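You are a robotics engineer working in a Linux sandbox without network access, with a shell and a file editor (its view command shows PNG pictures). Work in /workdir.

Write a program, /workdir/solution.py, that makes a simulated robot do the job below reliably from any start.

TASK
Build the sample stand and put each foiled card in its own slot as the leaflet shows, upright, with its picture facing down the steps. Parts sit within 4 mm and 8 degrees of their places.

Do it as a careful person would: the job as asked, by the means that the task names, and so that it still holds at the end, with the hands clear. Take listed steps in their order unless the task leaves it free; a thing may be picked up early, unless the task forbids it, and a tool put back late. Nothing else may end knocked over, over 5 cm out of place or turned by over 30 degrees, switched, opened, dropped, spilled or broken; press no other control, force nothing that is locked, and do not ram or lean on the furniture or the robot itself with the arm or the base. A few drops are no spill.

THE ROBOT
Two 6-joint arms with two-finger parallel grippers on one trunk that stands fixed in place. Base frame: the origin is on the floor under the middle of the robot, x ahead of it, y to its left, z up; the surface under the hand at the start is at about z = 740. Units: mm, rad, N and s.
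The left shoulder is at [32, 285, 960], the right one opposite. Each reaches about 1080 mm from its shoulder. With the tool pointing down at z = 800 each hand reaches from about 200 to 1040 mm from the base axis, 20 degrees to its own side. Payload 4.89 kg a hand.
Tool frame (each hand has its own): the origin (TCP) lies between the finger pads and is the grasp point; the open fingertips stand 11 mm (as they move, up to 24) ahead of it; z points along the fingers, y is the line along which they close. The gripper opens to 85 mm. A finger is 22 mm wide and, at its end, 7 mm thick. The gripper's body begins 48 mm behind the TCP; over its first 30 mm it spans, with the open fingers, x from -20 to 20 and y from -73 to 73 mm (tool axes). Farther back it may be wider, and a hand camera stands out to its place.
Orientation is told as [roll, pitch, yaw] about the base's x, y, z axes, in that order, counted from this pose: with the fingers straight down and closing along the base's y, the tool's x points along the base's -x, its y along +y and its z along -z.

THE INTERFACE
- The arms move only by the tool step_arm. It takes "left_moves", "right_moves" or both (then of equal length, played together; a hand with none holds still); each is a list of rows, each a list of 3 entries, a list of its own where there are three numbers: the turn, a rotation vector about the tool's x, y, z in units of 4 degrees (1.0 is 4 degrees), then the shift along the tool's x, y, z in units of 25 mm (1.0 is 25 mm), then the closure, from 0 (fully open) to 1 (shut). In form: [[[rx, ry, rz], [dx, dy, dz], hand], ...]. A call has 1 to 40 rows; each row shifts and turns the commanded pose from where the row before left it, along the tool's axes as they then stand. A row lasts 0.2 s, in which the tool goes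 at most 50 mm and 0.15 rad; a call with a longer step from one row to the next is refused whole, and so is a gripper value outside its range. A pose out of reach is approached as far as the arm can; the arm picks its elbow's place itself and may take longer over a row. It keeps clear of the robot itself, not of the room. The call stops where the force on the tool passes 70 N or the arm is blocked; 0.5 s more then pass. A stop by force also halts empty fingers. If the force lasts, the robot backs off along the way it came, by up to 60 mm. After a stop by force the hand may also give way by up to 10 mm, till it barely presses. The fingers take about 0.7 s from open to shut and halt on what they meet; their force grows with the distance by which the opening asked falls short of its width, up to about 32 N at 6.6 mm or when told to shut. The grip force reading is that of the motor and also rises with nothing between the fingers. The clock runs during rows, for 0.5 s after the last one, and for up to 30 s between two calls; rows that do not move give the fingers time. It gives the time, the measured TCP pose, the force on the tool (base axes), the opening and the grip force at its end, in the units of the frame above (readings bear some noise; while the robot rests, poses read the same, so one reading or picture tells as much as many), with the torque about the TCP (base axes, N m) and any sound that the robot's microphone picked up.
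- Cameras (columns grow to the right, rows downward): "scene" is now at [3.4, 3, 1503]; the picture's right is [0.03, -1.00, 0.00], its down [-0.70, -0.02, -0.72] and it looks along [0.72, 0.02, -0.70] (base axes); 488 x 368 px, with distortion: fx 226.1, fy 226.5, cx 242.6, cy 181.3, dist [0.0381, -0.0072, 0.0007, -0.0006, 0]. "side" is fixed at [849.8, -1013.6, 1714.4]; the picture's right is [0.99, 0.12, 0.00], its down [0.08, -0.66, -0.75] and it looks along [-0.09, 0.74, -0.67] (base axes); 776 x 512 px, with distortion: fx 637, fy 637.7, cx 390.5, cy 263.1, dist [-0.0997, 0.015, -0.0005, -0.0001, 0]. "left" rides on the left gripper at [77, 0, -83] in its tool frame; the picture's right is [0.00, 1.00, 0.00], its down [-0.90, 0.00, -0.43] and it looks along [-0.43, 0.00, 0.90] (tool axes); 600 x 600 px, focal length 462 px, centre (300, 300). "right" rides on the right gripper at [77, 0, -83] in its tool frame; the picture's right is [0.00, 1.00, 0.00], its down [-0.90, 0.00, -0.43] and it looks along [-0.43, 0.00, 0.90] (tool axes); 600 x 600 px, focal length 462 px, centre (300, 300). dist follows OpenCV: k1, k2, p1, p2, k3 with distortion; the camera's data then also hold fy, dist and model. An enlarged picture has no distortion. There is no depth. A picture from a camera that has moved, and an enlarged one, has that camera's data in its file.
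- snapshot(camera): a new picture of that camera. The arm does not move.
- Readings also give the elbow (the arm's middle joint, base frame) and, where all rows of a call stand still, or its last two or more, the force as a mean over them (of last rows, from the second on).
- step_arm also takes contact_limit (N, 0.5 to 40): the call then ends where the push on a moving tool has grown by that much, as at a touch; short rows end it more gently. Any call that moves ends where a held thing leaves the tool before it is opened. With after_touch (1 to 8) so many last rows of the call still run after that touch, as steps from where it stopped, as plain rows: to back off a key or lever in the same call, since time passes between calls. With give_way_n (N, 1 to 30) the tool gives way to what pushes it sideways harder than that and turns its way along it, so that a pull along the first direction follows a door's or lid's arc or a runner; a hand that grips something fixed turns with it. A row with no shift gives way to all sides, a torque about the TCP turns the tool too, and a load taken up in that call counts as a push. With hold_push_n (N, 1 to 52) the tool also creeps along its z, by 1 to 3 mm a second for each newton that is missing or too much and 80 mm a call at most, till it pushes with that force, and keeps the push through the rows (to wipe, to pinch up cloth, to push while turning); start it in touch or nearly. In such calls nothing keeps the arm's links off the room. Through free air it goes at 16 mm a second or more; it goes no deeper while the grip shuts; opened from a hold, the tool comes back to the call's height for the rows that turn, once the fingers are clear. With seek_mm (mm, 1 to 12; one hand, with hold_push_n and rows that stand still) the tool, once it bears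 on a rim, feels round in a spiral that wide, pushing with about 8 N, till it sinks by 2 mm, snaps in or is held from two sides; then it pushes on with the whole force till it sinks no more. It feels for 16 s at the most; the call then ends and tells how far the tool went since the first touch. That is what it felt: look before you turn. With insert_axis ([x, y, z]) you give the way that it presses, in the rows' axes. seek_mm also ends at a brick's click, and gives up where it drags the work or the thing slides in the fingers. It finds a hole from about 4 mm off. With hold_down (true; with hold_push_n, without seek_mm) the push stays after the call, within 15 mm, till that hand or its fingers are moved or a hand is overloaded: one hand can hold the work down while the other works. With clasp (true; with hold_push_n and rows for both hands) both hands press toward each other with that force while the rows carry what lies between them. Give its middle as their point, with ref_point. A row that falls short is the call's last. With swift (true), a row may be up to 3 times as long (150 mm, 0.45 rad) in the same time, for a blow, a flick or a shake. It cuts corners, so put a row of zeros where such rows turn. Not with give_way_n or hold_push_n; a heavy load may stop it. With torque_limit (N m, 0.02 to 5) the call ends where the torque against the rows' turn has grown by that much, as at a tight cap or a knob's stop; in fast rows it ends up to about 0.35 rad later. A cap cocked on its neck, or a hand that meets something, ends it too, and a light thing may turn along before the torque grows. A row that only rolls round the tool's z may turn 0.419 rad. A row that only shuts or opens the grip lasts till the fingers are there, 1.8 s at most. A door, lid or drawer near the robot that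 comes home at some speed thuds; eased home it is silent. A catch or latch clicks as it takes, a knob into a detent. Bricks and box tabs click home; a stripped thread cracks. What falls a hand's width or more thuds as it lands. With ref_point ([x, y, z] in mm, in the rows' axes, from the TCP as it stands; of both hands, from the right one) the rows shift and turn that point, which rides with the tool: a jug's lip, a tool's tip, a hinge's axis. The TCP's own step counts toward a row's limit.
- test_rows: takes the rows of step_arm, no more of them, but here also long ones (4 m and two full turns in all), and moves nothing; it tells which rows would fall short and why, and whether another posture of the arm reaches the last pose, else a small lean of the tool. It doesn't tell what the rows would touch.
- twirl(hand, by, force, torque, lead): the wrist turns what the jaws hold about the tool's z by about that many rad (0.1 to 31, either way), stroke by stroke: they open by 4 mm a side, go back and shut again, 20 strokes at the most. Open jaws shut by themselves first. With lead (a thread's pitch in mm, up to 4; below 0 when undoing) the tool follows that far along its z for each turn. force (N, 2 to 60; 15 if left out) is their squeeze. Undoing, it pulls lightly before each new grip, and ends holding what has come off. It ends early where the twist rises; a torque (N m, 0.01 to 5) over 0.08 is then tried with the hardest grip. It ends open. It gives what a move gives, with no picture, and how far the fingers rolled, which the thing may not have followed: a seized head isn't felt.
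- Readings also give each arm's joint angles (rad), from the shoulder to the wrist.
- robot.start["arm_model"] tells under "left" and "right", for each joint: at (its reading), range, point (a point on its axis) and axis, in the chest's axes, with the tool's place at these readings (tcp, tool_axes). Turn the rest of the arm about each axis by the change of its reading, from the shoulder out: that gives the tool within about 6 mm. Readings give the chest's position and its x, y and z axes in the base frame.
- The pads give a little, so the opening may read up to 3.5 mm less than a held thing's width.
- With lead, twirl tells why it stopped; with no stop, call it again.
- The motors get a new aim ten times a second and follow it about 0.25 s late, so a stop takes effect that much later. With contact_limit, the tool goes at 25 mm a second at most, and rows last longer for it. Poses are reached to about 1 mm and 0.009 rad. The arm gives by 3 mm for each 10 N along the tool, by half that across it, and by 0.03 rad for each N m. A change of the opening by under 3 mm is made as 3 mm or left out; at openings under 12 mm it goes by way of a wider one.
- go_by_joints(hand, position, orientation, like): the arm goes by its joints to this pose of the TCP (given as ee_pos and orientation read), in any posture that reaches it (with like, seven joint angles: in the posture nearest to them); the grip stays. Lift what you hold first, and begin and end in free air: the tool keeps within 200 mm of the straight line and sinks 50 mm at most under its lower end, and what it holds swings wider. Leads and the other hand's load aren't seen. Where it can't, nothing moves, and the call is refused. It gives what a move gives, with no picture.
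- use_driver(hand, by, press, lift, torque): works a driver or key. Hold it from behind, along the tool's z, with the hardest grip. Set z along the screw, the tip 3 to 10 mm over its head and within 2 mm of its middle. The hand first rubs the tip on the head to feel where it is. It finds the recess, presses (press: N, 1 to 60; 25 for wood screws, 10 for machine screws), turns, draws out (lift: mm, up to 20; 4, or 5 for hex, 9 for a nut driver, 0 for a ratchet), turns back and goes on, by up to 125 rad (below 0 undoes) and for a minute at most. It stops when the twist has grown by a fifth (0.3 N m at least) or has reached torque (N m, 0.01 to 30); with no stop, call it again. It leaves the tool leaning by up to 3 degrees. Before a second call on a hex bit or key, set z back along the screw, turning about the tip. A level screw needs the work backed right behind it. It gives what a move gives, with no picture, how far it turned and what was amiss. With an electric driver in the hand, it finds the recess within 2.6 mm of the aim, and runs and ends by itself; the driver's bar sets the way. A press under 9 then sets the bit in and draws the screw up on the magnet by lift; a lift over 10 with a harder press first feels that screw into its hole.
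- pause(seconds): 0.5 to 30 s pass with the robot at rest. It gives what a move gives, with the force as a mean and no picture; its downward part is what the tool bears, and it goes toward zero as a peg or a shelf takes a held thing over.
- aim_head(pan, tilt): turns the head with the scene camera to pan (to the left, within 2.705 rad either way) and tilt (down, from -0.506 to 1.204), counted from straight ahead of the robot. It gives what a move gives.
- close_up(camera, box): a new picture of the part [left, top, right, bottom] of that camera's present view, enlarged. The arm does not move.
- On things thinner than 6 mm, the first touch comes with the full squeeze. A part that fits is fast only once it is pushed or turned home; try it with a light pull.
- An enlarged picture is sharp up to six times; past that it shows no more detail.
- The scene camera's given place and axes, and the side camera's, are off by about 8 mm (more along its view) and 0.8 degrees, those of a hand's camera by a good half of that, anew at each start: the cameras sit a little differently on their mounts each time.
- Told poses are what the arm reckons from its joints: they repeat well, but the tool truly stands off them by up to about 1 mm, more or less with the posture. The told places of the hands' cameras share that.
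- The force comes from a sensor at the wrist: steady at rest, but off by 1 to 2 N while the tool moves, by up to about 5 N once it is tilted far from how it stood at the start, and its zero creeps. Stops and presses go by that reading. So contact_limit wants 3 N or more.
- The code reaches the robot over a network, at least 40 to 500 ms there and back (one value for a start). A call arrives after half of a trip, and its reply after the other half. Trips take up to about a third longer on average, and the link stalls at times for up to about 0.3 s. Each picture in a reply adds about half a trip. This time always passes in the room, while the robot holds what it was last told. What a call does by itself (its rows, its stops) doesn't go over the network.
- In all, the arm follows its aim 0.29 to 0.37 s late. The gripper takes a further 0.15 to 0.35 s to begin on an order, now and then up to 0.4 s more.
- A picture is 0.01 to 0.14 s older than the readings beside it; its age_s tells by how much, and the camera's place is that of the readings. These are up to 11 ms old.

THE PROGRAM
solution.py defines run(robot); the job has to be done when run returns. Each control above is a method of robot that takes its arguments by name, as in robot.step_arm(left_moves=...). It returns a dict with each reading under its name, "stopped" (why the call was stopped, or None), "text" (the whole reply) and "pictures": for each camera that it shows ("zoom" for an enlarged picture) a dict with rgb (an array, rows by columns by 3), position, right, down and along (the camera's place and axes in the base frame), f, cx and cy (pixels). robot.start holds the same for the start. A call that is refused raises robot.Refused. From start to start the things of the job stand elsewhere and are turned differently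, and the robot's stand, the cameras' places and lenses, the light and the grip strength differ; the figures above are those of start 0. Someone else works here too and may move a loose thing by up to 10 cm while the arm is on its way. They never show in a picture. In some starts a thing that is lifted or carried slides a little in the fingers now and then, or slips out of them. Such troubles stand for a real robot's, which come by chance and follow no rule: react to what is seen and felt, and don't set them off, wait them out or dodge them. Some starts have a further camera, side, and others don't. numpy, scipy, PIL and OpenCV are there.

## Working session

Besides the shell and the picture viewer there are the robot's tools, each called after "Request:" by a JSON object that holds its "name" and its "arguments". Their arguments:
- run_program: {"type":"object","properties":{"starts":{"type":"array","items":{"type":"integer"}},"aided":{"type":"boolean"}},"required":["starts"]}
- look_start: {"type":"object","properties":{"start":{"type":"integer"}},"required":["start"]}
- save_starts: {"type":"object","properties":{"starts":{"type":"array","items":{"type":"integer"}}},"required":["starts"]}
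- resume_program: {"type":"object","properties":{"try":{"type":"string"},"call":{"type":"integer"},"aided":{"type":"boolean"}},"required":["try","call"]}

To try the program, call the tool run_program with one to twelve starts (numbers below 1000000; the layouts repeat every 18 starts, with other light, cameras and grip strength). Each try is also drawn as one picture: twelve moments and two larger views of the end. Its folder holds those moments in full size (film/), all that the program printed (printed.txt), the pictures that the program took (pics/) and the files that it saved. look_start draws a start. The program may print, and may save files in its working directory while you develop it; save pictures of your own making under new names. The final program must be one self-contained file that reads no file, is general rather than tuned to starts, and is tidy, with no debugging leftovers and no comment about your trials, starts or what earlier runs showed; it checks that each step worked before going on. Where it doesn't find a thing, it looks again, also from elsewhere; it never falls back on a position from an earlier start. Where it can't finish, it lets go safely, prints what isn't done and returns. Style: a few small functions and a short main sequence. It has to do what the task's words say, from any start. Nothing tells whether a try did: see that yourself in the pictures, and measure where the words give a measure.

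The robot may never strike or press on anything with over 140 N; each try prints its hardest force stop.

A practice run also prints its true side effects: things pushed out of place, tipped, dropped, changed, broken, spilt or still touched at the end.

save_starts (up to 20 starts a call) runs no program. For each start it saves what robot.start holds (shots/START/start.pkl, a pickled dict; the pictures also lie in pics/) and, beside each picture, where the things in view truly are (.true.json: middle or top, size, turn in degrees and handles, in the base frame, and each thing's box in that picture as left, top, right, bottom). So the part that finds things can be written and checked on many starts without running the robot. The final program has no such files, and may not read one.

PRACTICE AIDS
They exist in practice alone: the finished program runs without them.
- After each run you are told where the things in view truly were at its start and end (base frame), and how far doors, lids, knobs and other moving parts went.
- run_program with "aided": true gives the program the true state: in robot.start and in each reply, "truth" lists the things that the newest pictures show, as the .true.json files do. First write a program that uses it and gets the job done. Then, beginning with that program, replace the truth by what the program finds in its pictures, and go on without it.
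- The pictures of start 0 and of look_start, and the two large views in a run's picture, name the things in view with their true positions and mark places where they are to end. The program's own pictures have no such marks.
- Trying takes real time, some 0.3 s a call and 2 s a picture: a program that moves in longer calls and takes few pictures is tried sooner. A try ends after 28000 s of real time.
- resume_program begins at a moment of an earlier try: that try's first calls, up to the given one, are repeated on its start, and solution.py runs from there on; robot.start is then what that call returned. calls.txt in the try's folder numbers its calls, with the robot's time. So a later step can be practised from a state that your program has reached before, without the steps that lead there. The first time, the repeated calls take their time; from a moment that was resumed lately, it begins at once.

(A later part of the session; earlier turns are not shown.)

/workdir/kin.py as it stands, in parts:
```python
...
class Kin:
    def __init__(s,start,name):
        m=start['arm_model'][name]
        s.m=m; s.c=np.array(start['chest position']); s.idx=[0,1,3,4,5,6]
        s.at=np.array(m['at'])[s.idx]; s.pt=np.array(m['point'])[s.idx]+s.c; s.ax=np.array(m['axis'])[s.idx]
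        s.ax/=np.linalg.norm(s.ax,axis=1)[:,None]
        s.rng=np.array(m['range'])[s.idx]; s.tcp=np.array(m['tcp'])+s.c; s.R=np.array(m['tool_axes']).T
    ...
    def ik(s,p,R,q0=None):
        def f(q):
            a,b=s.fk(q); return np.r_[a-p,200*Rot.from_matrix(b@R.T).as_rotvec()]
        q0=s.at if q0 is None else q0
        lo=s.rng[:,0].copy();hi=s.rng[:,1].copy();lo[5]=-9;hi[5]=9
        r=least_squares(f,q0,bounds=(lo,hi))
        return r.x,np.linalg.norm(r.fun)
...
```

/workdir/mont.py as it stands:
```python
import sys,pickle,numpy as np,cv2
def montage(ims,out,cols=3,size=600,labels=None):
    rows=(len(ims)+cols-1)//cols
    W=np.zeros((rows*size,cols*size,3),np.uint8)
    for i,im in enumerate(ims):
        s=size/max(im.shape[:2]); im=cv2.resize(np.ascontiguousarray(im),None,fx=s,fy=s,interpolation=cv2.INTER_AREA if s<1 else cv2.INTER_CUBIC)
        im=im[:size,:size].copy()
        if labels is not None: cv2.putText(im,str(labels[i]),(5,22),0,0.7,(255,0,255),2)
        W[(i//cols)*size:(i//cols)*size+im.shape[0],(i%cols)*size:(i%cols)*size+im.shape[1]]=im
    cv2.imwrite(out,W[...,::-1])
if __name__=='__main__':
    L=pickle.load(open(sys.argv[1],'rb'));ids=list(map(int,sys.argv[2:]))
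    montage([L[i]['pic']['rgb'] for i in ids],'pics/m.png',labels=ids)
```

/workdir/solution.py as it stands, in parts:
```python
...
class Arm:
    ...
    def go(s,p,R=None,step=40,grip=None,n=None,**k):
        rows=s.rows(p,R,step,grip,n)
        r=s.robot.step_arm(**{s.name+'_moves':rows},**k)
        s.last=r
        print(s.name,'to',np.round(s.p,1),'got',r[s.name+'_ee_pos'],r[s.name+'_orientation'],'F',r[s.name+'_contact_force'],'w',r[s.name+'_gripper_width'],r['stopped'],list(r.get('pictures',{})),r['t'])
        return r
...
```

View /workdir/pics/m.png

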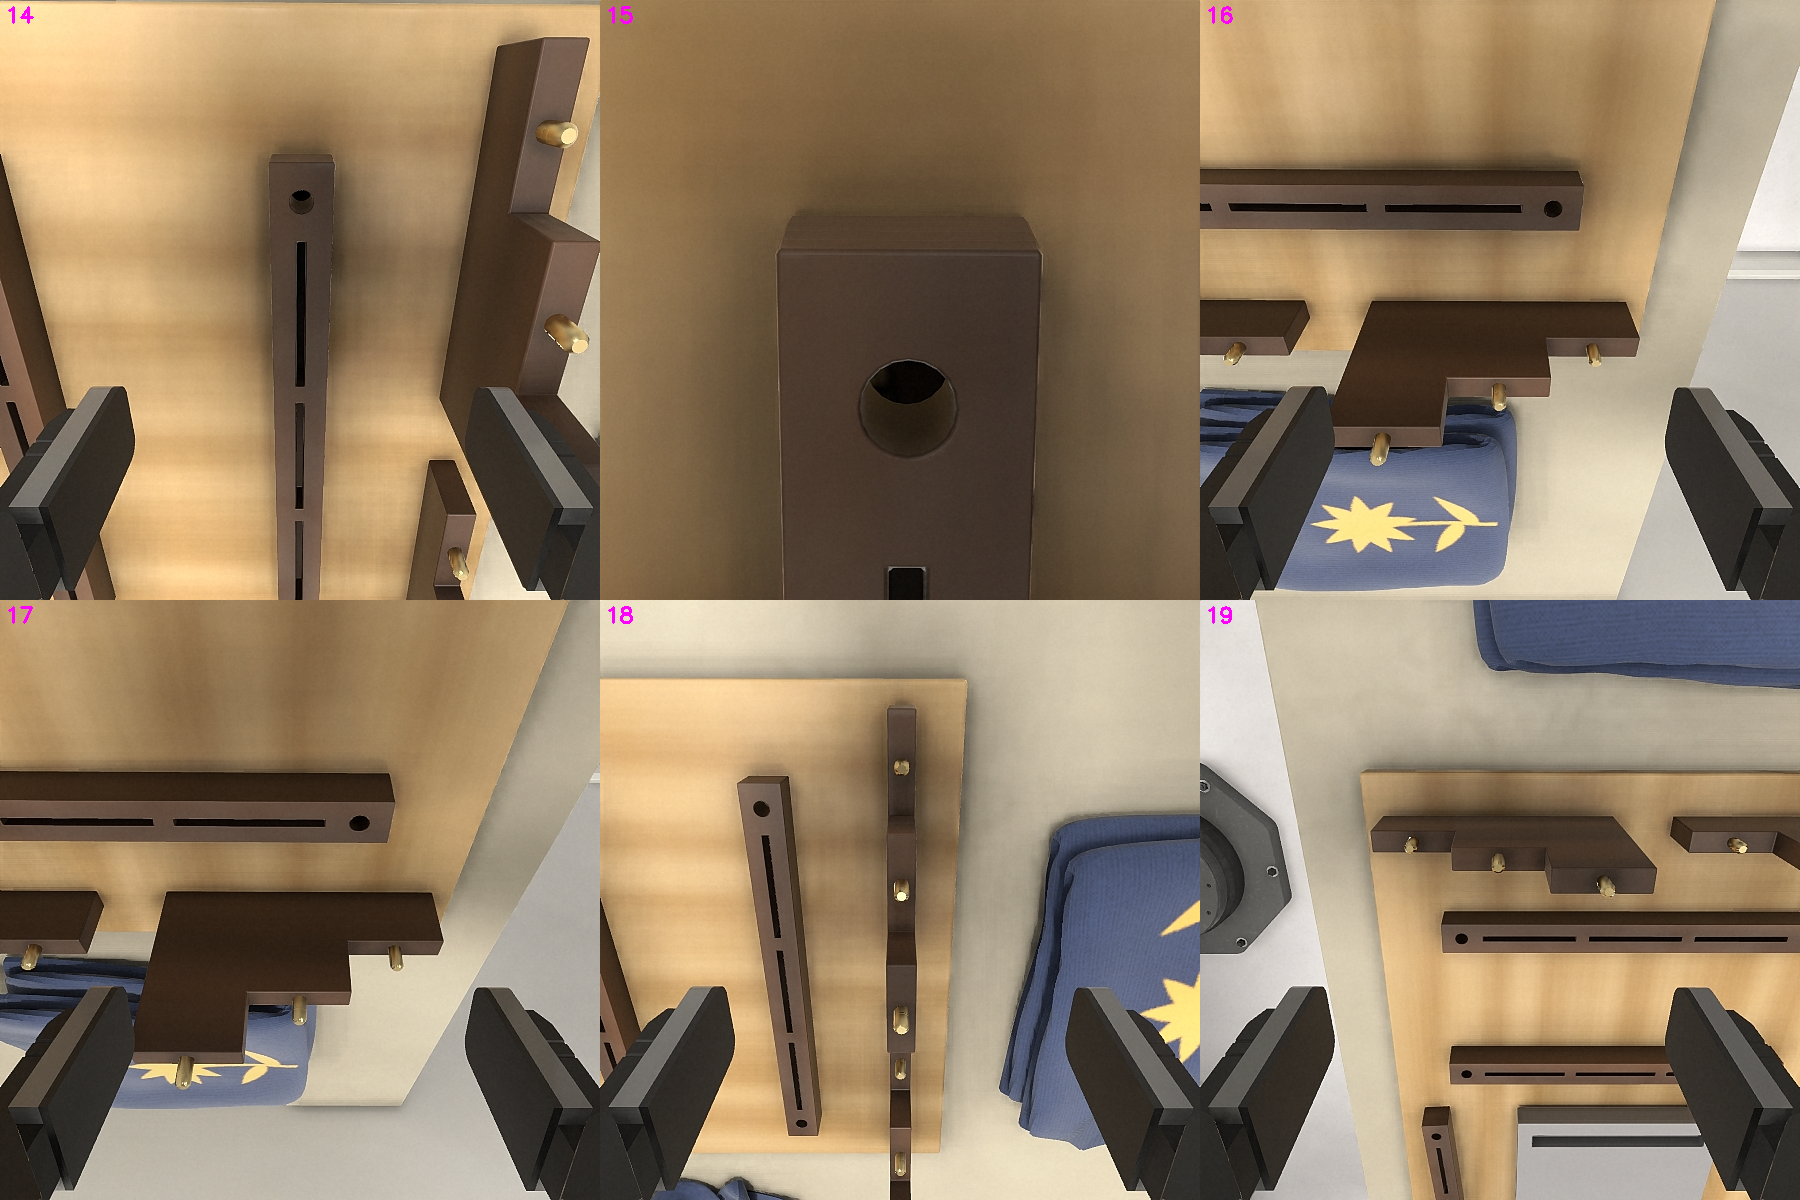

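```bash
cd /workdir; cat > geo.py <<'E'
import numpy as np, cv2, pickle,sys
from scipy.spatial.transform import Rotation as Rot
from scipy.optimize import least_squares
from scipy.ndimage import map_coordinates, gaussian_filter1d
np.set_printoptions(precision=3,suppress=True,linewidth=170)
R0=np.diag([-1.,1,-1])
CAMP=np.array([77,0,-83.]); a=np.arcsin(0.4305); CAMR=np.array([[0,1,0],[-np.cos(a),0,-np.sin(a)],[-np.sin(a),0,np.cos(a)]]).T
def told(l,mode):
    p=l['pic']
    R=np.array([p['right'],p['down'],p['along']]).T; u,_,v=np.linalg.svd(R);R=u@v
    if mode=='cam': return R,np.array(p['position'])
    h=l['cam'];s=l['read'];T=Rot.from_euler('xyz',s[h+'_orientation']).as_matrix()@R0
    if mode=='mix': return R,s[h+'_ee_pos']+R@CAMR.T@CAMP
    return T@CAMR,s[h+'_ee_pos']+T@CAMP
def proj(l,cam,P):
    R,c=cam;q=(P-c)@R;p=l['pic']
    return q[:,:2]/q[:,2:]*p['f']+[p['cx']-.5,p['cy']-.5]
def corr(cam,d):
    R,c=cam;return R@Rot.from_rotvec(d[3:6]/100).as_matrix(),c+R@d[:3]
def rect(cx,cy,a,b,z):
    c=[(cx-a/2,cy-b/2,z),(cx+a/2,cy-b/2,z),(cx+a/2,cy+b/2,z),(cx-a/2,cy+b/2,z)]
    return [(c[i],c[(i+1)%4]) for i in range(4)]
def sample(segs,n):
    S=np.array(segs,float);t=(np.arange(n)+.5)/n*.8+.1
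    P=S[:,None,0]+(S[:,None,1]-S[:,None,0])*t[None,:,None]
    D=S[:,1]-S[:,0];D/=np.linalg.norm(D,axis=1)[:,None]
    return P.reshape(-1,3),np.repeat(D,n,0)
def edges(l,cam,P,D,rng):
    im=l.setdefault('f',np.sqrt(l['pic']['rgb'].astype(np.float32)+5)*16)
    u=proj(l,cam,P);t=proj(l,cam,P+D*.1)-u;t/=np.linalg.norm(t,axis=1)[:,None];n=t[:,::-1]*[1,-1]
    s=np.arange(-rng-2,rng+2.01,.25)
    pr=0
    for k in (-2,-1,0,1,2):
        g=(u[:,None]+n[:,None]*s[None,:,None]+k*t[:,None]).astype(np.float32)
        pr=pr+cv2.remap(im,g[...,0],g[...,1],cv2.INTER_CUBIC,borderMode=cv2.BORDER_REPLICATE)/5
    gr=np.linalg.norm(gaussian_filter1d(pr,2.5,axis=1,order=1),axis=2)*4
    i=gr[:,8:-8].argmax(1)+8;r=np.arange(len(u));a,b,c=gr[r,i-1],gr[r,i],gr[r,i+1]
    off=s[i]+.125*(a-c)/np.minimum(a-2*b+c,-1e-6)
    ok=(b>4)&(b>=a)&(b>=c)&(u.min(1)>rng+3)&(u.max(1)<597-rng)
    p=l['pic'];v=(u-[p['cx'],p['cy']])/p['f']*461.5
    ok&=~((v[:,1]>70)&(abs(v[:,0])>150))
    return u+n*off[:,None],n,ok
def solve(L,ids,model,x0,prior,mode,rngs=(12,6,3,2,2),n=14):
    x=x0.copy()
    for rng in rngs:
        M=[]
        for i in ids:
            l=L[i];segs,cam=model(x,i,told(l,mode));P,D=sample(segs,n);z=l['pic']['f']/461.5
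            M.append(edges(l,cam,P,D,rng*z)+(z,))
        def res(x,parts=False):
            out=[]
            for i,(e,nn,ok,z) in zip(ids,M):
                l=L[i];segs,cam=model(x,i,told(l,mode));P,D=sample(segs,n)
                out.append((((proj(l,cam,P)-e)*nn).sum(1)/z)[ok])
            if parts:return out
            return np.concatenate(out+[(x-x0)/prior*.3])
        r=least_squares(res,x,loss='cauchy',f_scale=rng/5);x=r.x
    print(mode,'median abs px',np.array([np.median(abs(o)) for o in res(x,True)]))
    return x
def draw(L,i,model,x,mode,k=2):
    l=L[i];segs,cam=model(x,i,told(l,mode));im=cv2.resize(l['pic']['rgb'],None,fx=k,fy=k,interpolation=cv2.INTER_CUBIC)
    for s in segs:
        u=((proj(l,cam,np.array(s,float))+.5)*k-.5)*16;cv2.line(im,tuple(u[0].astype(int).tolist()),tuple(u[1].astype(int).tolist()),(0,255,0),1,cv2.LINE_AA,4)
    return im
def place(segs,x,y,z,yaw):
    R=Rot.from_euler('z',yaw,degrees=True).as_matrix();return list(np.array(segs,float)@R.T+[x,y,z])
if __name__=='__main__':
    L=pickle.load(open('runs/003_start0/log.pkl','rb'))
    def model(x,i,cam):
        s=rect(0,0,156+x[13],250+x[13],0)+rect(0,x[10],x[11],x[12],0)+rect(0,-x[10],x[11],x[12],0)
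        return place(s,813+x[6],-45+x[7],770+x[8],x[9]),corr(cam,x[:6])
    x0=np.r_[np.zeros(10),105,134,14,0];pr=np.r_[[5]*3,[1]*3,5,5,5,2,5,5,5,.01]
    for ids in ([0,1,2,3,4,5],[20,21,22]):
      for mode in ('cam','tcp','mix'):
        print(solve(L,ids,model,x0,pr,mode,rngs=(16,12,8,5,3,2)))
E
time python3 geo.py
```

```text
cam median abs px [0.314 0.191 0.343 0.168 0.197 0.29 ]
[ -1.974   2.354   2.742   0.236   0.213  -0.137  -0.429  -1.246  -0.298   0.072 105.264 134.219  13.717  -0.009]
tcp median abs px [0.194 0.184 0.456 0.318 0.205 0.286]
[ -1.6     1.875   3.436  -0.126   0.088  -0.139   0.008  -0.1    -0.249   0.023 104.888 133.275  13.683  -1.127]
mix median abs px [0.253 0.106 0.149 0.223 0.163 0.211]
[ -0.958   1.703   3.621  -0.154  -0.144   0.071   0.051  -0.108  -0.167  -0.068 104.79  133.147  13.67   -1.439]
cam median abs px [0.198 0.087 0.176]
[ -0.294   0.556   0.738   0.583   0.302  -0.388   0.913   0.93   -0.015   0.161 105.388 134.302  13.763  -0.001]
tcp median abs px [0.215 0.134 0.201]
[ -1.391   0.198   1.026   0.45    0.649  -0.449   0.735   0.742  -0.503   0.158 105.407 134.306  13.759  -0.001]
mix median abs px [0.224 0.099 0.161]
[ -0.593   0.243   1.397   0.494   0.38   -0.477   0.994   0.564  -0.764   0.228 105.418 134.255  13.768  -0.001]
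real	0m2.954s
user	0m4.753s
sys	0m0.120s
```

```bash
cd /workdir; cat > geo2.py <<'E'
from geo import *
from mont import montage
L=pickle.load(open('runs/003_start0/log.pkl','rb'))
def circ(x,y,z,r,n=8):
    a=np.arange(n+1)/n*2*np.pi;r=r*1.04
    p=np.c_[x+r*np.cos(a),y+r*np.sin(a),0*a+z];return list(zip(p[:-1],p[1:]))
# x: 0-5 handeye, 6-8 shift, 9 yaw, 10 hole x, 11 hole r, 12 pitch, 13 slot len, 14 slot w, 15..17 step heights, 18 step len, 19 rail w, 20 rail len, 21 thick
def rail(x):
    s=rect(0,0,x[20],x[19],0)+circ(x[10],0,0,x[11])+circ(-x[10],0,0,x[11])
    for k in(-1,0,1): s+=rect(k*x[12],0,x[13],x[14],0)
    return s
def cheek(x):
    s=[]
    for k in (-1,0,1):
        s+=rect(k*x[18],0,x[18],x[21],x[16+k])
    return s
def model(x,i,cam):
    s=[]
    if i in(20,21,22): s+=place(rect(0,0,156,250,0)+rect(0,105,133.5,13.5,0)+rect(0,-105,133.5,13.5,0),813,-45,770,0)
    if i in(13,14,15,16,17,18,19): s+=place(rail(x),803,240,770,0)
    if i in(13,19,20): s+=place(rail(x),803,130,770,0)
    if i in(13,16,17,19): s+=place(cheek(x),720,305,752,0)
    return place(s,*x[6:9],0),corr(cam,x[:6])
x0=np.r_[-.6,.3,1.2,.5,.4,-.45,.7,.7,-.4,0,105,3.7,64,57,3.2,30,55,80,44,20,234,12];pr=np.r_[[5]*3,[1]*3,5,5,5,2,[5]*12]
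ids=[13,14,15,16,17,18,19,20,21,22]
for mode in('cam','tcp','mix'):
    x=solve(L,ids,model,x0,pr,mode,rngs=(6,4,3,2,1.5),n=6);print(x)
montage([draw(L,i,model,x,mode) for i in (16,17)],'pics/m.png',2,900)
E
time python3 geo2.py
```

```text
cam median abs px [0.214 0.501 0.388 0.132 0.18  0.125 0.155 0.239 0.579 0.865]
[ -0.792   0.331   2.396   0.65    0.43   -0.121   0.271   0.942  -0.316  -0.    104.977   3.78   63.98   56.214   3.351  29.513  55.592  81.701  43.884  19.603 233.721
  11.814]
tcp median abs px [0.193 0.482 0.375 0.279 0.182 0.221 0.184 0.496 0.465 0.55 ]
[ -0.605   1.209   1.362   0.622   0.399  -0.248   0.429   0.738   0.876   0.    104.999   3.779  63.919  56.233   3.34   29.647  55.728  81.764  43.872  19.663 233.784
  11.845]
mix median abs px [0.205 0.564 0.465 0.157 0.143 0.163 0.136 0.303 0.555 0.479]
[ -0.571   1.238   1.355   0.653   0.379  -0.123   0.465   0.717   0.803  -0.    104.992   3.775  63.927  56.217   3.347  29.633  55.74   81.785  43.879  19.638 233.741
  11.862]
real	0m6.689s
user	0m11.696s
sys	0m0.188s
```

View /workdir/pics/m.png

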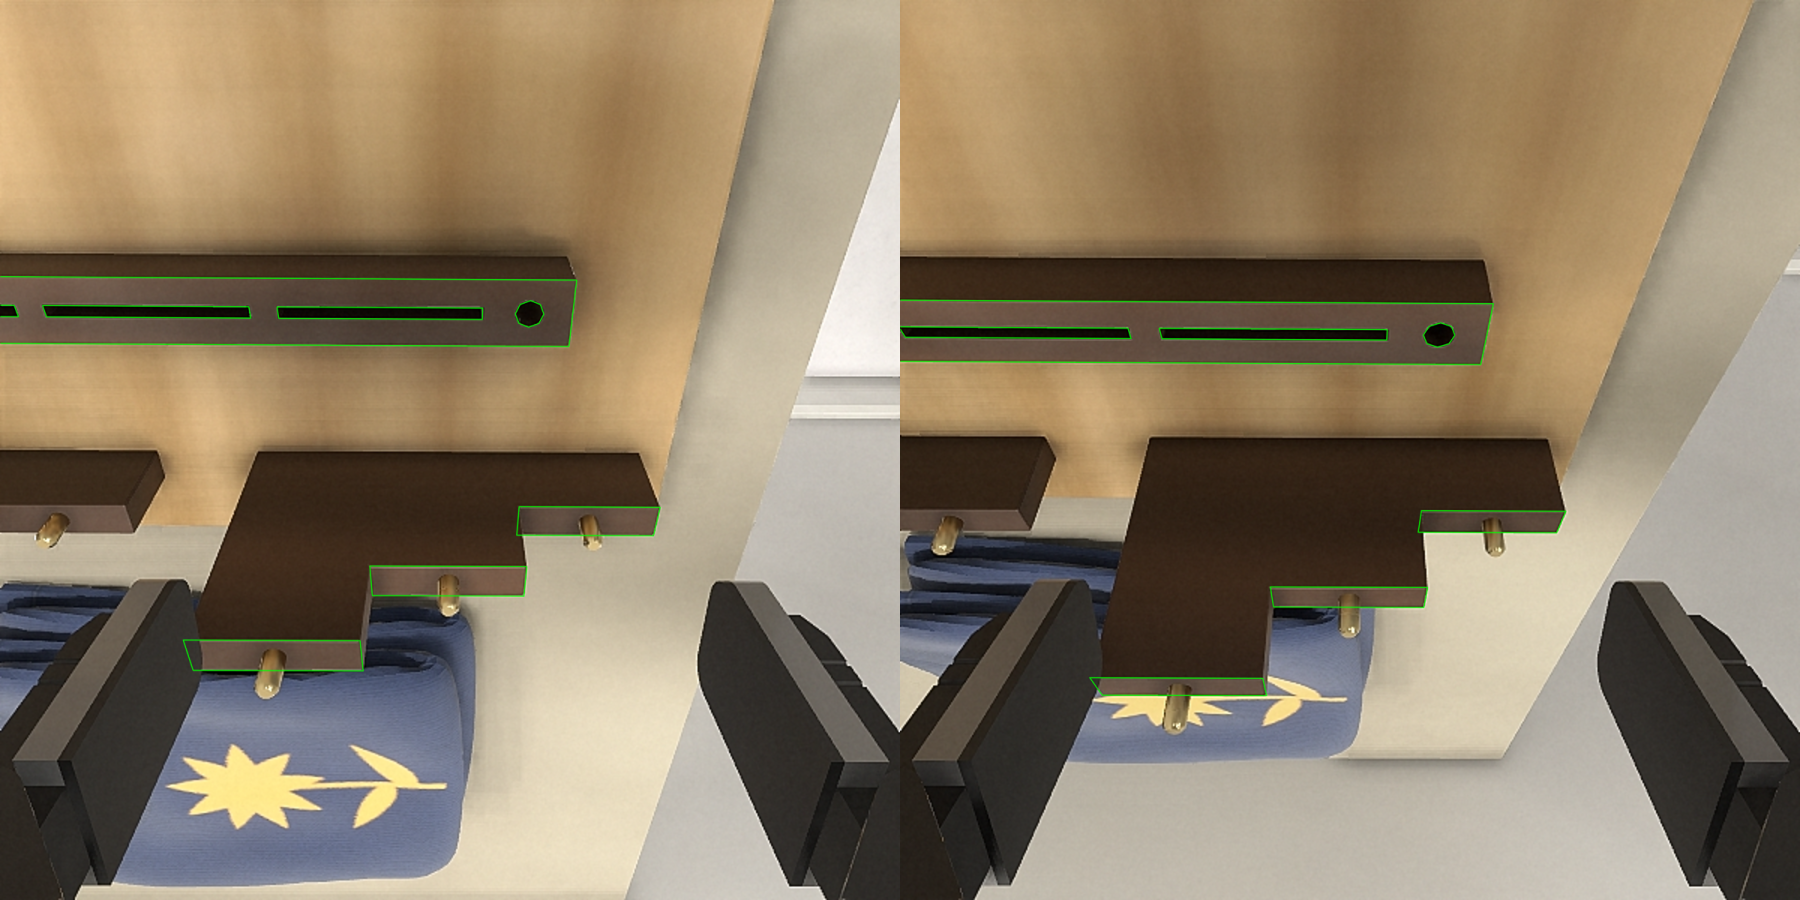

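```bash
cd /workdir; df -h . | tail -1; cat > geo3.py <<'E'
from geo import *
from mont import montage
L=pickle.load(open('runs/003_start0/log.pkl','rb'))
he=np.array([-1.2,1.8,3.3,-.1,0,0])
def plinth(x,i,cam):
    s=place(rect(0,0,156,250,0)+rect(0,105,133.5,13.5,0)+rect(0,-105,133.5,13.5,0),813+x[6],-45+x[7],770+x[8],0)
    return s,corr(cam,x[:6])
x=solve(L,[0,1,2,3,4,5],plinth,np.r_[he,0,0,0],np.r_[[5]*3,[1]*3,1,1,1],'tcp',rngs=(6,3,2));print(x);he=x[:6]
def rectify(l,cam,o,u,v,nu,nv):
    g=np.mgrid[:nv,:nu].astype(float);P=np.array(o)+g[1][...,None]*u+g[0][...,None]*v
    uv=proj(l,cam,P.reshape(-1,3)).reshape(nv,nu,2).astype(np.float32)
    return cv2.remap(l['pic']['rgb'],uv[...,0],uv[...,1],cv2.INTER_CUBIC)
def grid(im,step):
    im=im.copy();im[::step,::2]=(0,255,0);im[::2,::step]=(0,255,0);return im
l=L[8];cam=corr(told(l,'tcp'),he)
a=grid(rectify(l,cam,[660,-400,764],np.array([0,.5,0]),np.array([.5,0,0]),600,600),40)
import json
from PIL import Image
p=json.load(open('runs/002_start0/pics/011_right.json'));p['rgb']=np.array(Image.open('runs/002_start0/pics/011_right.png').convert('RGB'))
l=dict(pic=p,cam='right',read=dict(right_ee_pos=[699.9,-290.2,920.5],right_orientation=[-.001,-.002,-.004]));cam=corr(told(l,'tcp'),he)
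cs=[grid(rectify(l,cam,[X-1,Y+30,832],np.array([0,-.3,0]),np.array([0,0,-.25]),200,300),40) for X,Y in((703,-333),(703,-247),(803,-333),(753,-333),(753,-247),(803,-247))]
b=np.vstack([np.hstack(cs[:3]),np.hstack(cs[3:])])
# finger side face, plane tool x = 11
outs=[]
for i,y0 in((9,-30),(0,20)):
    l=L[i];cam=corr((CAMR,CAMP),he)
    outs.append(grid(np.clip(rectify(l,cam,[11,y0,30],np.array([0,.1,0]),np.array([0,0,-.1]),600,600)*1.5,0,255).astype(np.uint8),50))
montage([a,b]+outs,'pics/m.png',2,700)
E
python3 geo3.py
```

```text
/dev/vda        252G  1.5G   80G   2% /
tcp median abs px [0.208 0.309 0.417 0.538 0.536 0.556]
[-1.648  1.349  2.864 -0.291  0.123 -0.113  0.053 -0.04  -0.373]
```

View /workdir/pics/m.png

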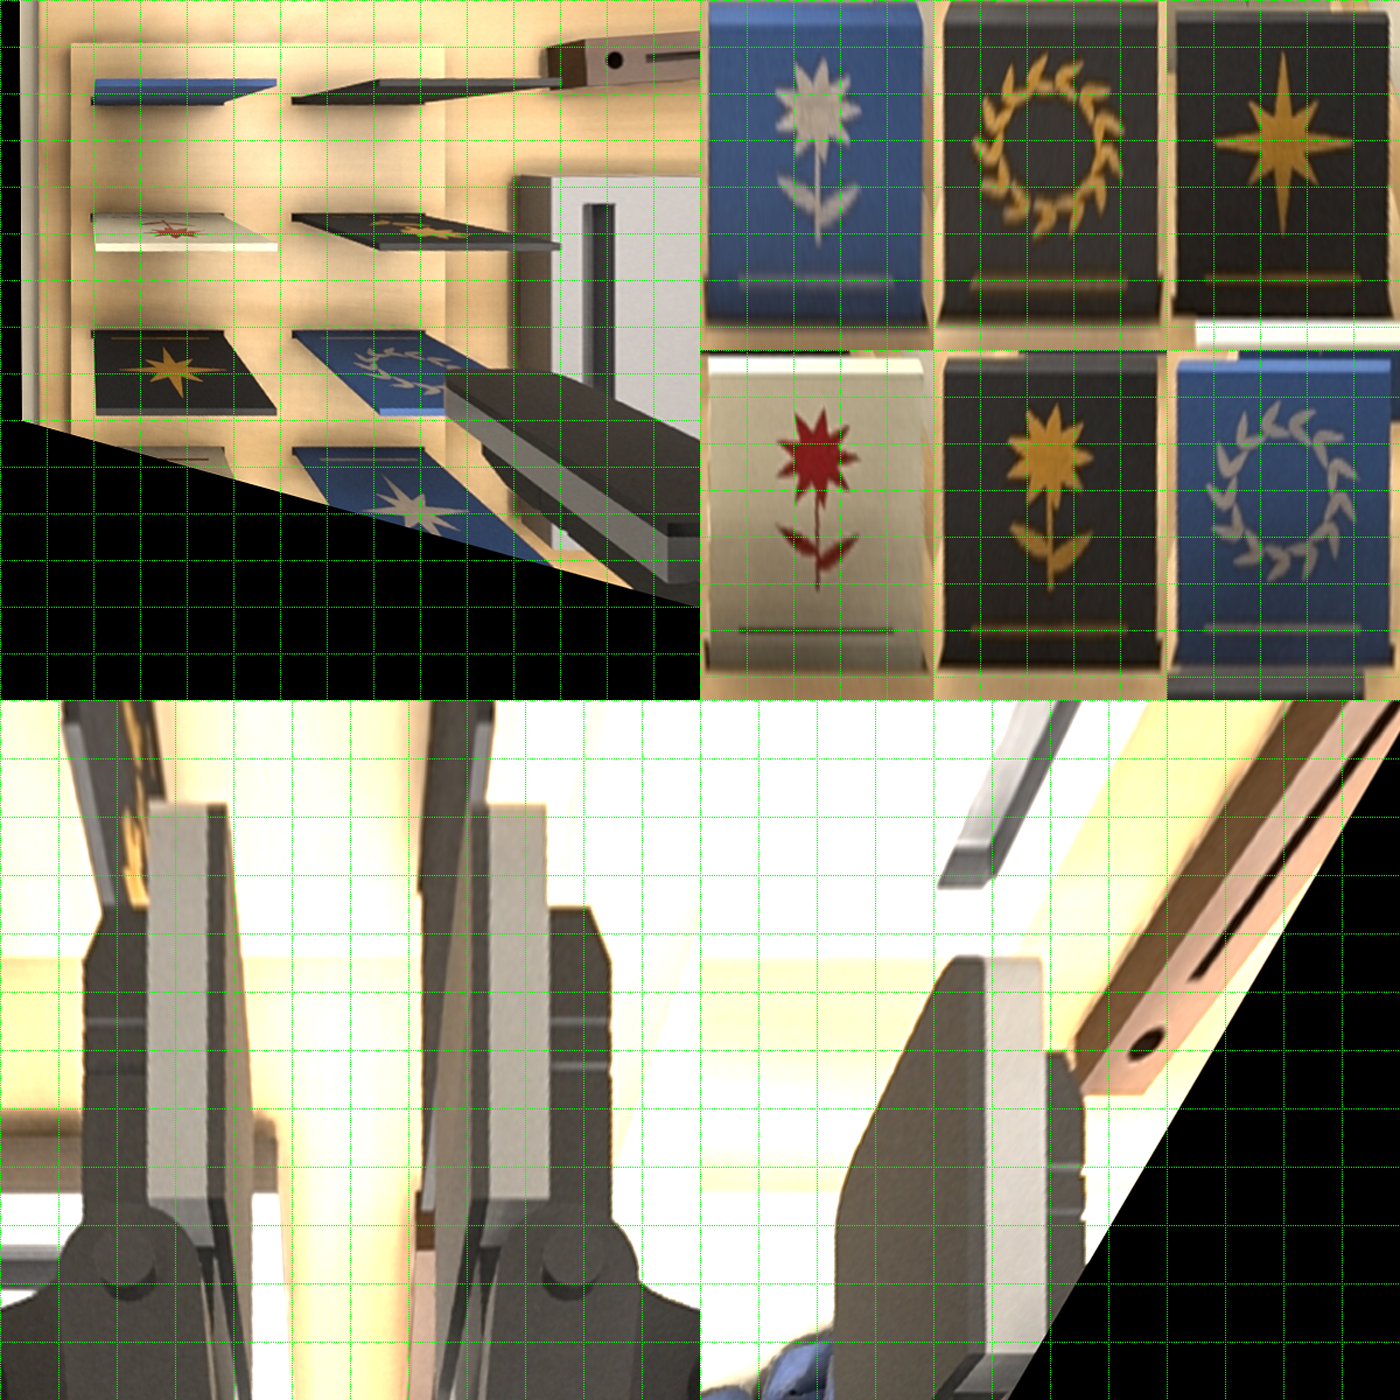

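```bash
cd /workdir; cat > core.py <<'E'
"""Builds the stepped sample stand and fills it with the nine foiled cards.

Lengths are in mm, angles in degrees, poses are 4 x 4 matrices. A part's own frame has its origin in
the middle of its underside, x along its length, y across it (the way the fingers close) and z up.
"""
import itertools

import cv2
import numpy as np
from numpy.linalg import inv, norm
from scipy.ndimage import gaussian_filter1d, maximum_filter1d
from scipy.optimize import linear_sum_assignment
from scipy.spatial import cKDTree
from scipy.spatial.transform import Rotation

# The leaflet's arrangement: rows from the lowest step up, each from left to right as seen from the front.
LEAFLET = ((("cream", "flower"), ("blue", "star"), ("black", "wreath")),
           (("black", "star"), ("cream", "wreath"), ("blue", "flower")),
           (("blue", "wreath"), ("black", "flower"), ("cream", "star")))
TABLE_Z = 740.0
SOCKET = 12.0                            # depth of grooves and slots
STEPS = ((-44, 30), (0, 56), (44, 82))   # a cheek's pegs: place along it, height of the tread
PEG_SPAN, SLOT_PITCH = 105.0, 64.0
RACK_SLOTS = [(x, y) for y in (-222, -308) for x in (-100, -50, 0, 50, 100)]


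class Trouble(Exception):
    """A step did not work out."""


# ---------------------------------------------------------------- geometry

def shift(x=0.0, y=0.0, z=0.0):
    pose = np.eye(4)
    pose[:3, 3] = x, y, z
    return pose


def turn(x=0.0, y=0.0, z=0.0):
    pose = np.eye(4)
    pose[:3, :3] = Rotation.from_rotvec([x, y, z], degrees=True).as_matrix()
    return pose


def apply(pose, points):
    return np.asarray(points, float) @ pose[:3, :3].T + pose[:3, 3]


def spin_of(pose):
    return Rotation.from_matrix(pose[:3, :3]).as_rotvec(degrees=True)


def heading(direction):
    return np.degrees(np.arctan2(direction[1], direction[0]))


def apart(a, b):
    """Distance and angle between two poses."""
    return norm(a[:3, 3] - b[:3, 3]), norm(spin_of(inv(a) @ b))


def solids(placed):
    """Centres, axes and half sizes of the boxes in a list of (pose, boxes)."""
    return (np.vstack([apply(pose, boxes.mean(1)) for pose, boxes in placed]),
            np.vstack([np.tile(pose[:3, :3].T, (len(boxes), 1, 1)) for pose, boxes in placed]),
            np.vstack([(boxes[:, 1] - boxes[:, 0]) / 2 for _, boxes in placed]))


def gap(first, second):
    """A lower bound of the distance between two sets of solids, by separating axes."""
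    (centre_a, axes_a, half_a), (centre_b, axes_b, half_b) = first, second
    a, b = np.broadcast_arrays(axes_a[:, None], axes_b[None])
    axes = np.concatenate([a, b, np.cross(a[:, :, :, None], b[:, :, None]).reshape(*a.shape[:2], 9, 3)], 2)
    axes /= np.maximum(norm(axes, axis=3, keepdims=True), 1e-6)
    spans = (abs(axes @ a.swapaxes(2, 3)) @ half_a[:, None, :, None]
             + abs(axes @ b.swapaxes(2, 3)) @ half_b[None, :, :, None])
    return (abs(axes @ (centre_b[None] - centre_a[:, None])[..., None]) - spans).max(2).min()


def hidden(points, eye, blockers):
    """Which of the points lie behind one of the solids, seen from the eye."""
    result = np.zeros(len(points), bool)
    for centre, axes, half in zip(*blockers):
        origin, ray = axes @ (eye - centre), (points - eye) @ axes.T + 1e-9
        near, far = (0.05 - half - origin) / ray, (half - 0.05 - origin) / ray
        enter, leave = np.minimum(near, far).max(1), np.maximum(near, far).min(1)
        result |= (enter < leave) & (enter < 1) & (leave > 0)
    return result


# ---------------------------------------------------------------- models of the parts and the gripper

def box(x, y, length, width, bottom, top):
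    return (x - length / 2, y - width / 2, bottom), (x + length / 2, y + width / 2, top)


def loop(corners):
    return list(zip(corners, corners[1:] + corners[:1]))


def rectangle(x, y, length, width, z):
    return loop([(x + i * length / 2, y + j * width / 2, z) for i, j in ((-1, -1), (1, -1), (1, 1), (-1, 1))])


def circle(x, radius, z):
    return loop([(x + radius * np.cos(a), radius * np.sin(a), z) for a in np.arange(10) * np.pi / 5])


def prism(profile, width):
    near, far = ([(x, y, z) for x, z in profile] for y in (-width / 2, width / 2))
    return loop(near) + loop(far) + list(zip(near, far))


def block(length, width, height):
    return prism([(-length / 2, 0), (length / 2, 0), (length / 2, height), (-length / 2, height)], width)


class Shape:
    """Boxes that fill a thing, and points along its edges with the edges' directions."""

    def __init__(self, name, boxes, edges, spacing=2.5):
        self.name, self.boxes = name, np.array(boxes, float)
        self.size = np.ptp(self.boxes.reshape(-1, 3), axis=0)
        points, tangents = [], []
        for a, b in np.array(edges, float):
            count = max(2, round(norm(b - a) / spacing))
            points += [a + (b - a) * (i + 1) / (count + 1) for i in range(count)]
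            tangents += [(b - a) / norm(b - a)] * count
        self.points, self.tangents = np.array(points), np.array(tangents)


BOARD = Shape("board", [box(0, 0, 320, 720, 0, 12), box(0, -265, 250, 160, 12, 24)],
              rectangle(0, 0, 320, 720, 12), 8)
PLINTH = Shape("plinth", [box(0, 0, 156, 250, 0, 18)],
               block(156, 250, 18) + [e for y in (-PEG_SPAN, PEG_SPAN) for e in rectangle(0, y, 133.5, 13.5, 18)], 4)
CHEEK = Shape("cheek", [box(x / 2 + 22, 0, 88 - x, 12, 0, z) for x, z in STEPS]
              + [box(x, 0, 7, 7, z, z + 11) for x, z in STEPS],
              prism([(-66, 0), (66, 0), (66, 82), (22, 82), (22, 56), (-22, 56), (-22, 30), (-66, 30)], 12))
RAIL = Shape("rail", [box(0, 0, 234, 20, 0, 18)],
             block(234, 20, 18) + circle(-PEG_SPAN, 3.85, 18) + circle(PEG_SPAN, 3.85, 18)
             + [e for i in (-1, 0, 1) for e in rectangle(i * SLOT_PITCH, 0, 56.2, 3.3, 18)])
CARD = Shape("card", [box(0, 0, 55, 2, 0, 75)], block(55, 2, 75))
OPEN_PADS = Shape("pads", [box(0, 0, 1, 1, -70, -69)],
                  [((11, s * y, -22), (11, s * y, 6)) for s in (-1, 1) for y in (44.15, 49.25)], 1)
DOWN = turn(y=180)
HAND_CAMERA = shift(77, 0, -83) @ turn(y=-25.5) @ turn(z=90)


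def fingertip(opening):
    """How far the fingertips stand ahead of the TCP."""
    return np.sqrt(57.5 ** 2 - (opening / 2 - 5.6) ** 2) - 33.5


def gripper_boxes(opening):
    """The gripper in its tool frame: exact pads, and the rest with a margin."""
    tip, inner = fingertip(opening), opening / 2
    boxes = [box(0, 0, 84, 84, -260, -72), box(0, 0, 44, 138 + opening / 6, -100, -46),
             box(70, 0, 66, 34, -125, -76), box(-50, 0, 30, 40, -140, -90)]
    for side in (-1, 1):
        boxes += [box(0, side * (inner + 3.5), 22, 7, tip - 36, tip),
                  box(0, side * (inner + 10), 18, 8, tip - 36, tip - 10),
                  box(0, side * (inner + 11), 40, 20, tip - 50, tip - 35),
                  box(0, side * (inner + 21), 44, 36, -50, tip - 45)]
    return np.array(boxes)


class Thing:
    """A part or a camera's mount. While a hand holds it, its pose counts in that hand's tool frame."""

    def __init__(self, shape, pose, holder=None):
        self.shape, self.pose, self.holder = shape, pose, holder
        self.pivot = np.zeros(3)   # the point about which it is likely to turn
        self.label = None          # a card's colour and motif

    def world(self, view=None):
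        if self.holder is None:
            return self.pose
        return (view.tools[self.holder] if view else self.holder.pose) @ self.pose


# ---------------------------------------------------------------- pictures

class View:
    """A picture, the camera that took it, and how the hands stood."""

    def __init__(self, picture, base, mount, hands):
        self.rgb = picture["rgb"][..., :3].astype(np.float32)
        self.image = 16 * np.sqrt(self.rgb + 5)
        self.focal, self.centre = picture["f"], np.array([picture["cx"], picture["cy"]]) - 0.5
        self.base, self.mount = base, mount
        self.tools = {hand: hand.pose for hand in hands}
        self.grippers = [(hand.pose, gripper_boxes(hand.opening)) for hand in hands]

    @property
    def camera(self):
        return self.base @ self.mount.pose

    def project(self, points):
        local = apply(inv(self.camera), points)
        return local[..., :2] / np.maximum(local[..., 2:], 1) * self.focal + self.centre

    def contains(self, pixels, margin=3):
        return ((pixels > margin) & (pixels < np.array(self.rgb.shape[1::-1]) - 1 - margin)).all(-1)

    def blockers(self, things):
        """Whatever may hide an edge; the box round the camera itself does not."""
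        own = [(pose, boxes[~((abs(apply(inv(pose), self.camera[:3, 3]) - boxes.mean(1))
                               < np.ptp(boxes, axis=1) / 2 + 8).all(1))]) for pose, boxes in self.grippers]
        return solids(own + [(t.world(self), t.shape.boxes) for t in things])


def sample(image, pixels, outside=0.0):
    pixels = np.clip(pixels, -9, 9999).astype(np.float32)
    return cv2.remap(image, pixels[..., 0], pixels[..., 1], cv2.INTER_LINEAR, borderValue=(outside,) * 3)


def edge_lines(view, thing, chosen=slice(None)):
    """Where a thing's edge points should be in a view: in space, in pixels, and the normals there."""
    pose, shape = thing.world(view), thing.shape
    points = apply(pose, shape.points[chosen])
    pixels = view.project(points)
    along = view.project(points + 0.1 * shape.tangents[chosen] @ pose[:3, :3].T) - pixels
    return points, pixels, along[:, ::-1] * (1, -1) / (norm(along, axis=1, keepdims=True) + 1e-9)


def clear_edges(view, things):
    """For each thing, those of its edge points that are in sight and not crowded by another edge."""
    points, pixels, normals = (np.vstack(part) for part in zip(*(edge_lines(view, t) for t in things)))
    pads = np.concatenate([[t.shape is OPEN_PADS] * len(t.shape.points) for t in things])
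    good = view.contains(pixels)
    good[good] = pads[good] | ~hidden(points[good], view.camera[:3, 3], view.blockers(things))
    index = np.flatnonzero(good)
    i, j = index[cKDTree(pixels[index]).query_pairs(8, output_type="ndarray")].T
    across = abs(((pixels[i] - pixels[j]) * normals[i]).sum(1))
    crowded = (abs((normals[i] * normals[j]).sum(1)) > 0.97) & (across > 0.9) & (across < 2.8)
    good[i[crowded]] = good[j[crowded]] = False
    pieces = np.split(good, np.cumsum([len(t.shape.points) for t in things])[:-1])
    return {thing: np.flatnonzero(piece) for thing, piece in zip(things, pieces)}


def best_slide(strength, offsets, normals, reach):
    """How far each edge moves under the shift in the picture that lays the most edges on strong ones."""
    answer = maximum_filter1d(strength / (strength + 8), 3 + 2 * int(reach / 8), axis=1)
    steps = np.linspace(-reach, reach, 2 * int(min(reach, 20)) + 3)
    slides = np.array([s for s in itertools.product(steps, steps) if np.hypot(*s) <= reach])
    columns = np.rint((slides @ normals.T - offsets[0]) / (offsets[1] - offsets[0])).astype(int)
    scores = answer[np.arange(len(normals)), columns].mean(1) * (1 - 0.12 * norm(slides, axis=1) / reach)
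    return normals @ slides[scores.argmax()]


def match_edges(view, thing, chosen, reach):
    """The picture's edges within reach (mm) of the model's: which points have one, where, and its normal."""
    points, pixels, normals = edge_lines(view, thing, chosen)
    reach = max(reach * view.focal / np.median(norm(points - view.camera[:3, 3], axis=1)), 1.0)
    offsets = np.arange(-np.ceil(reach) - 5, np.ceil(reach) + 5.1, 0.5)
    across = pixels[:, None] + normals[:, None] * offsets[:, None]
    profile = sum(sample(view.image, across + k * normals[:, None, ::-1] * (1, -1)) for k in (-1, 0, 1)) / 3
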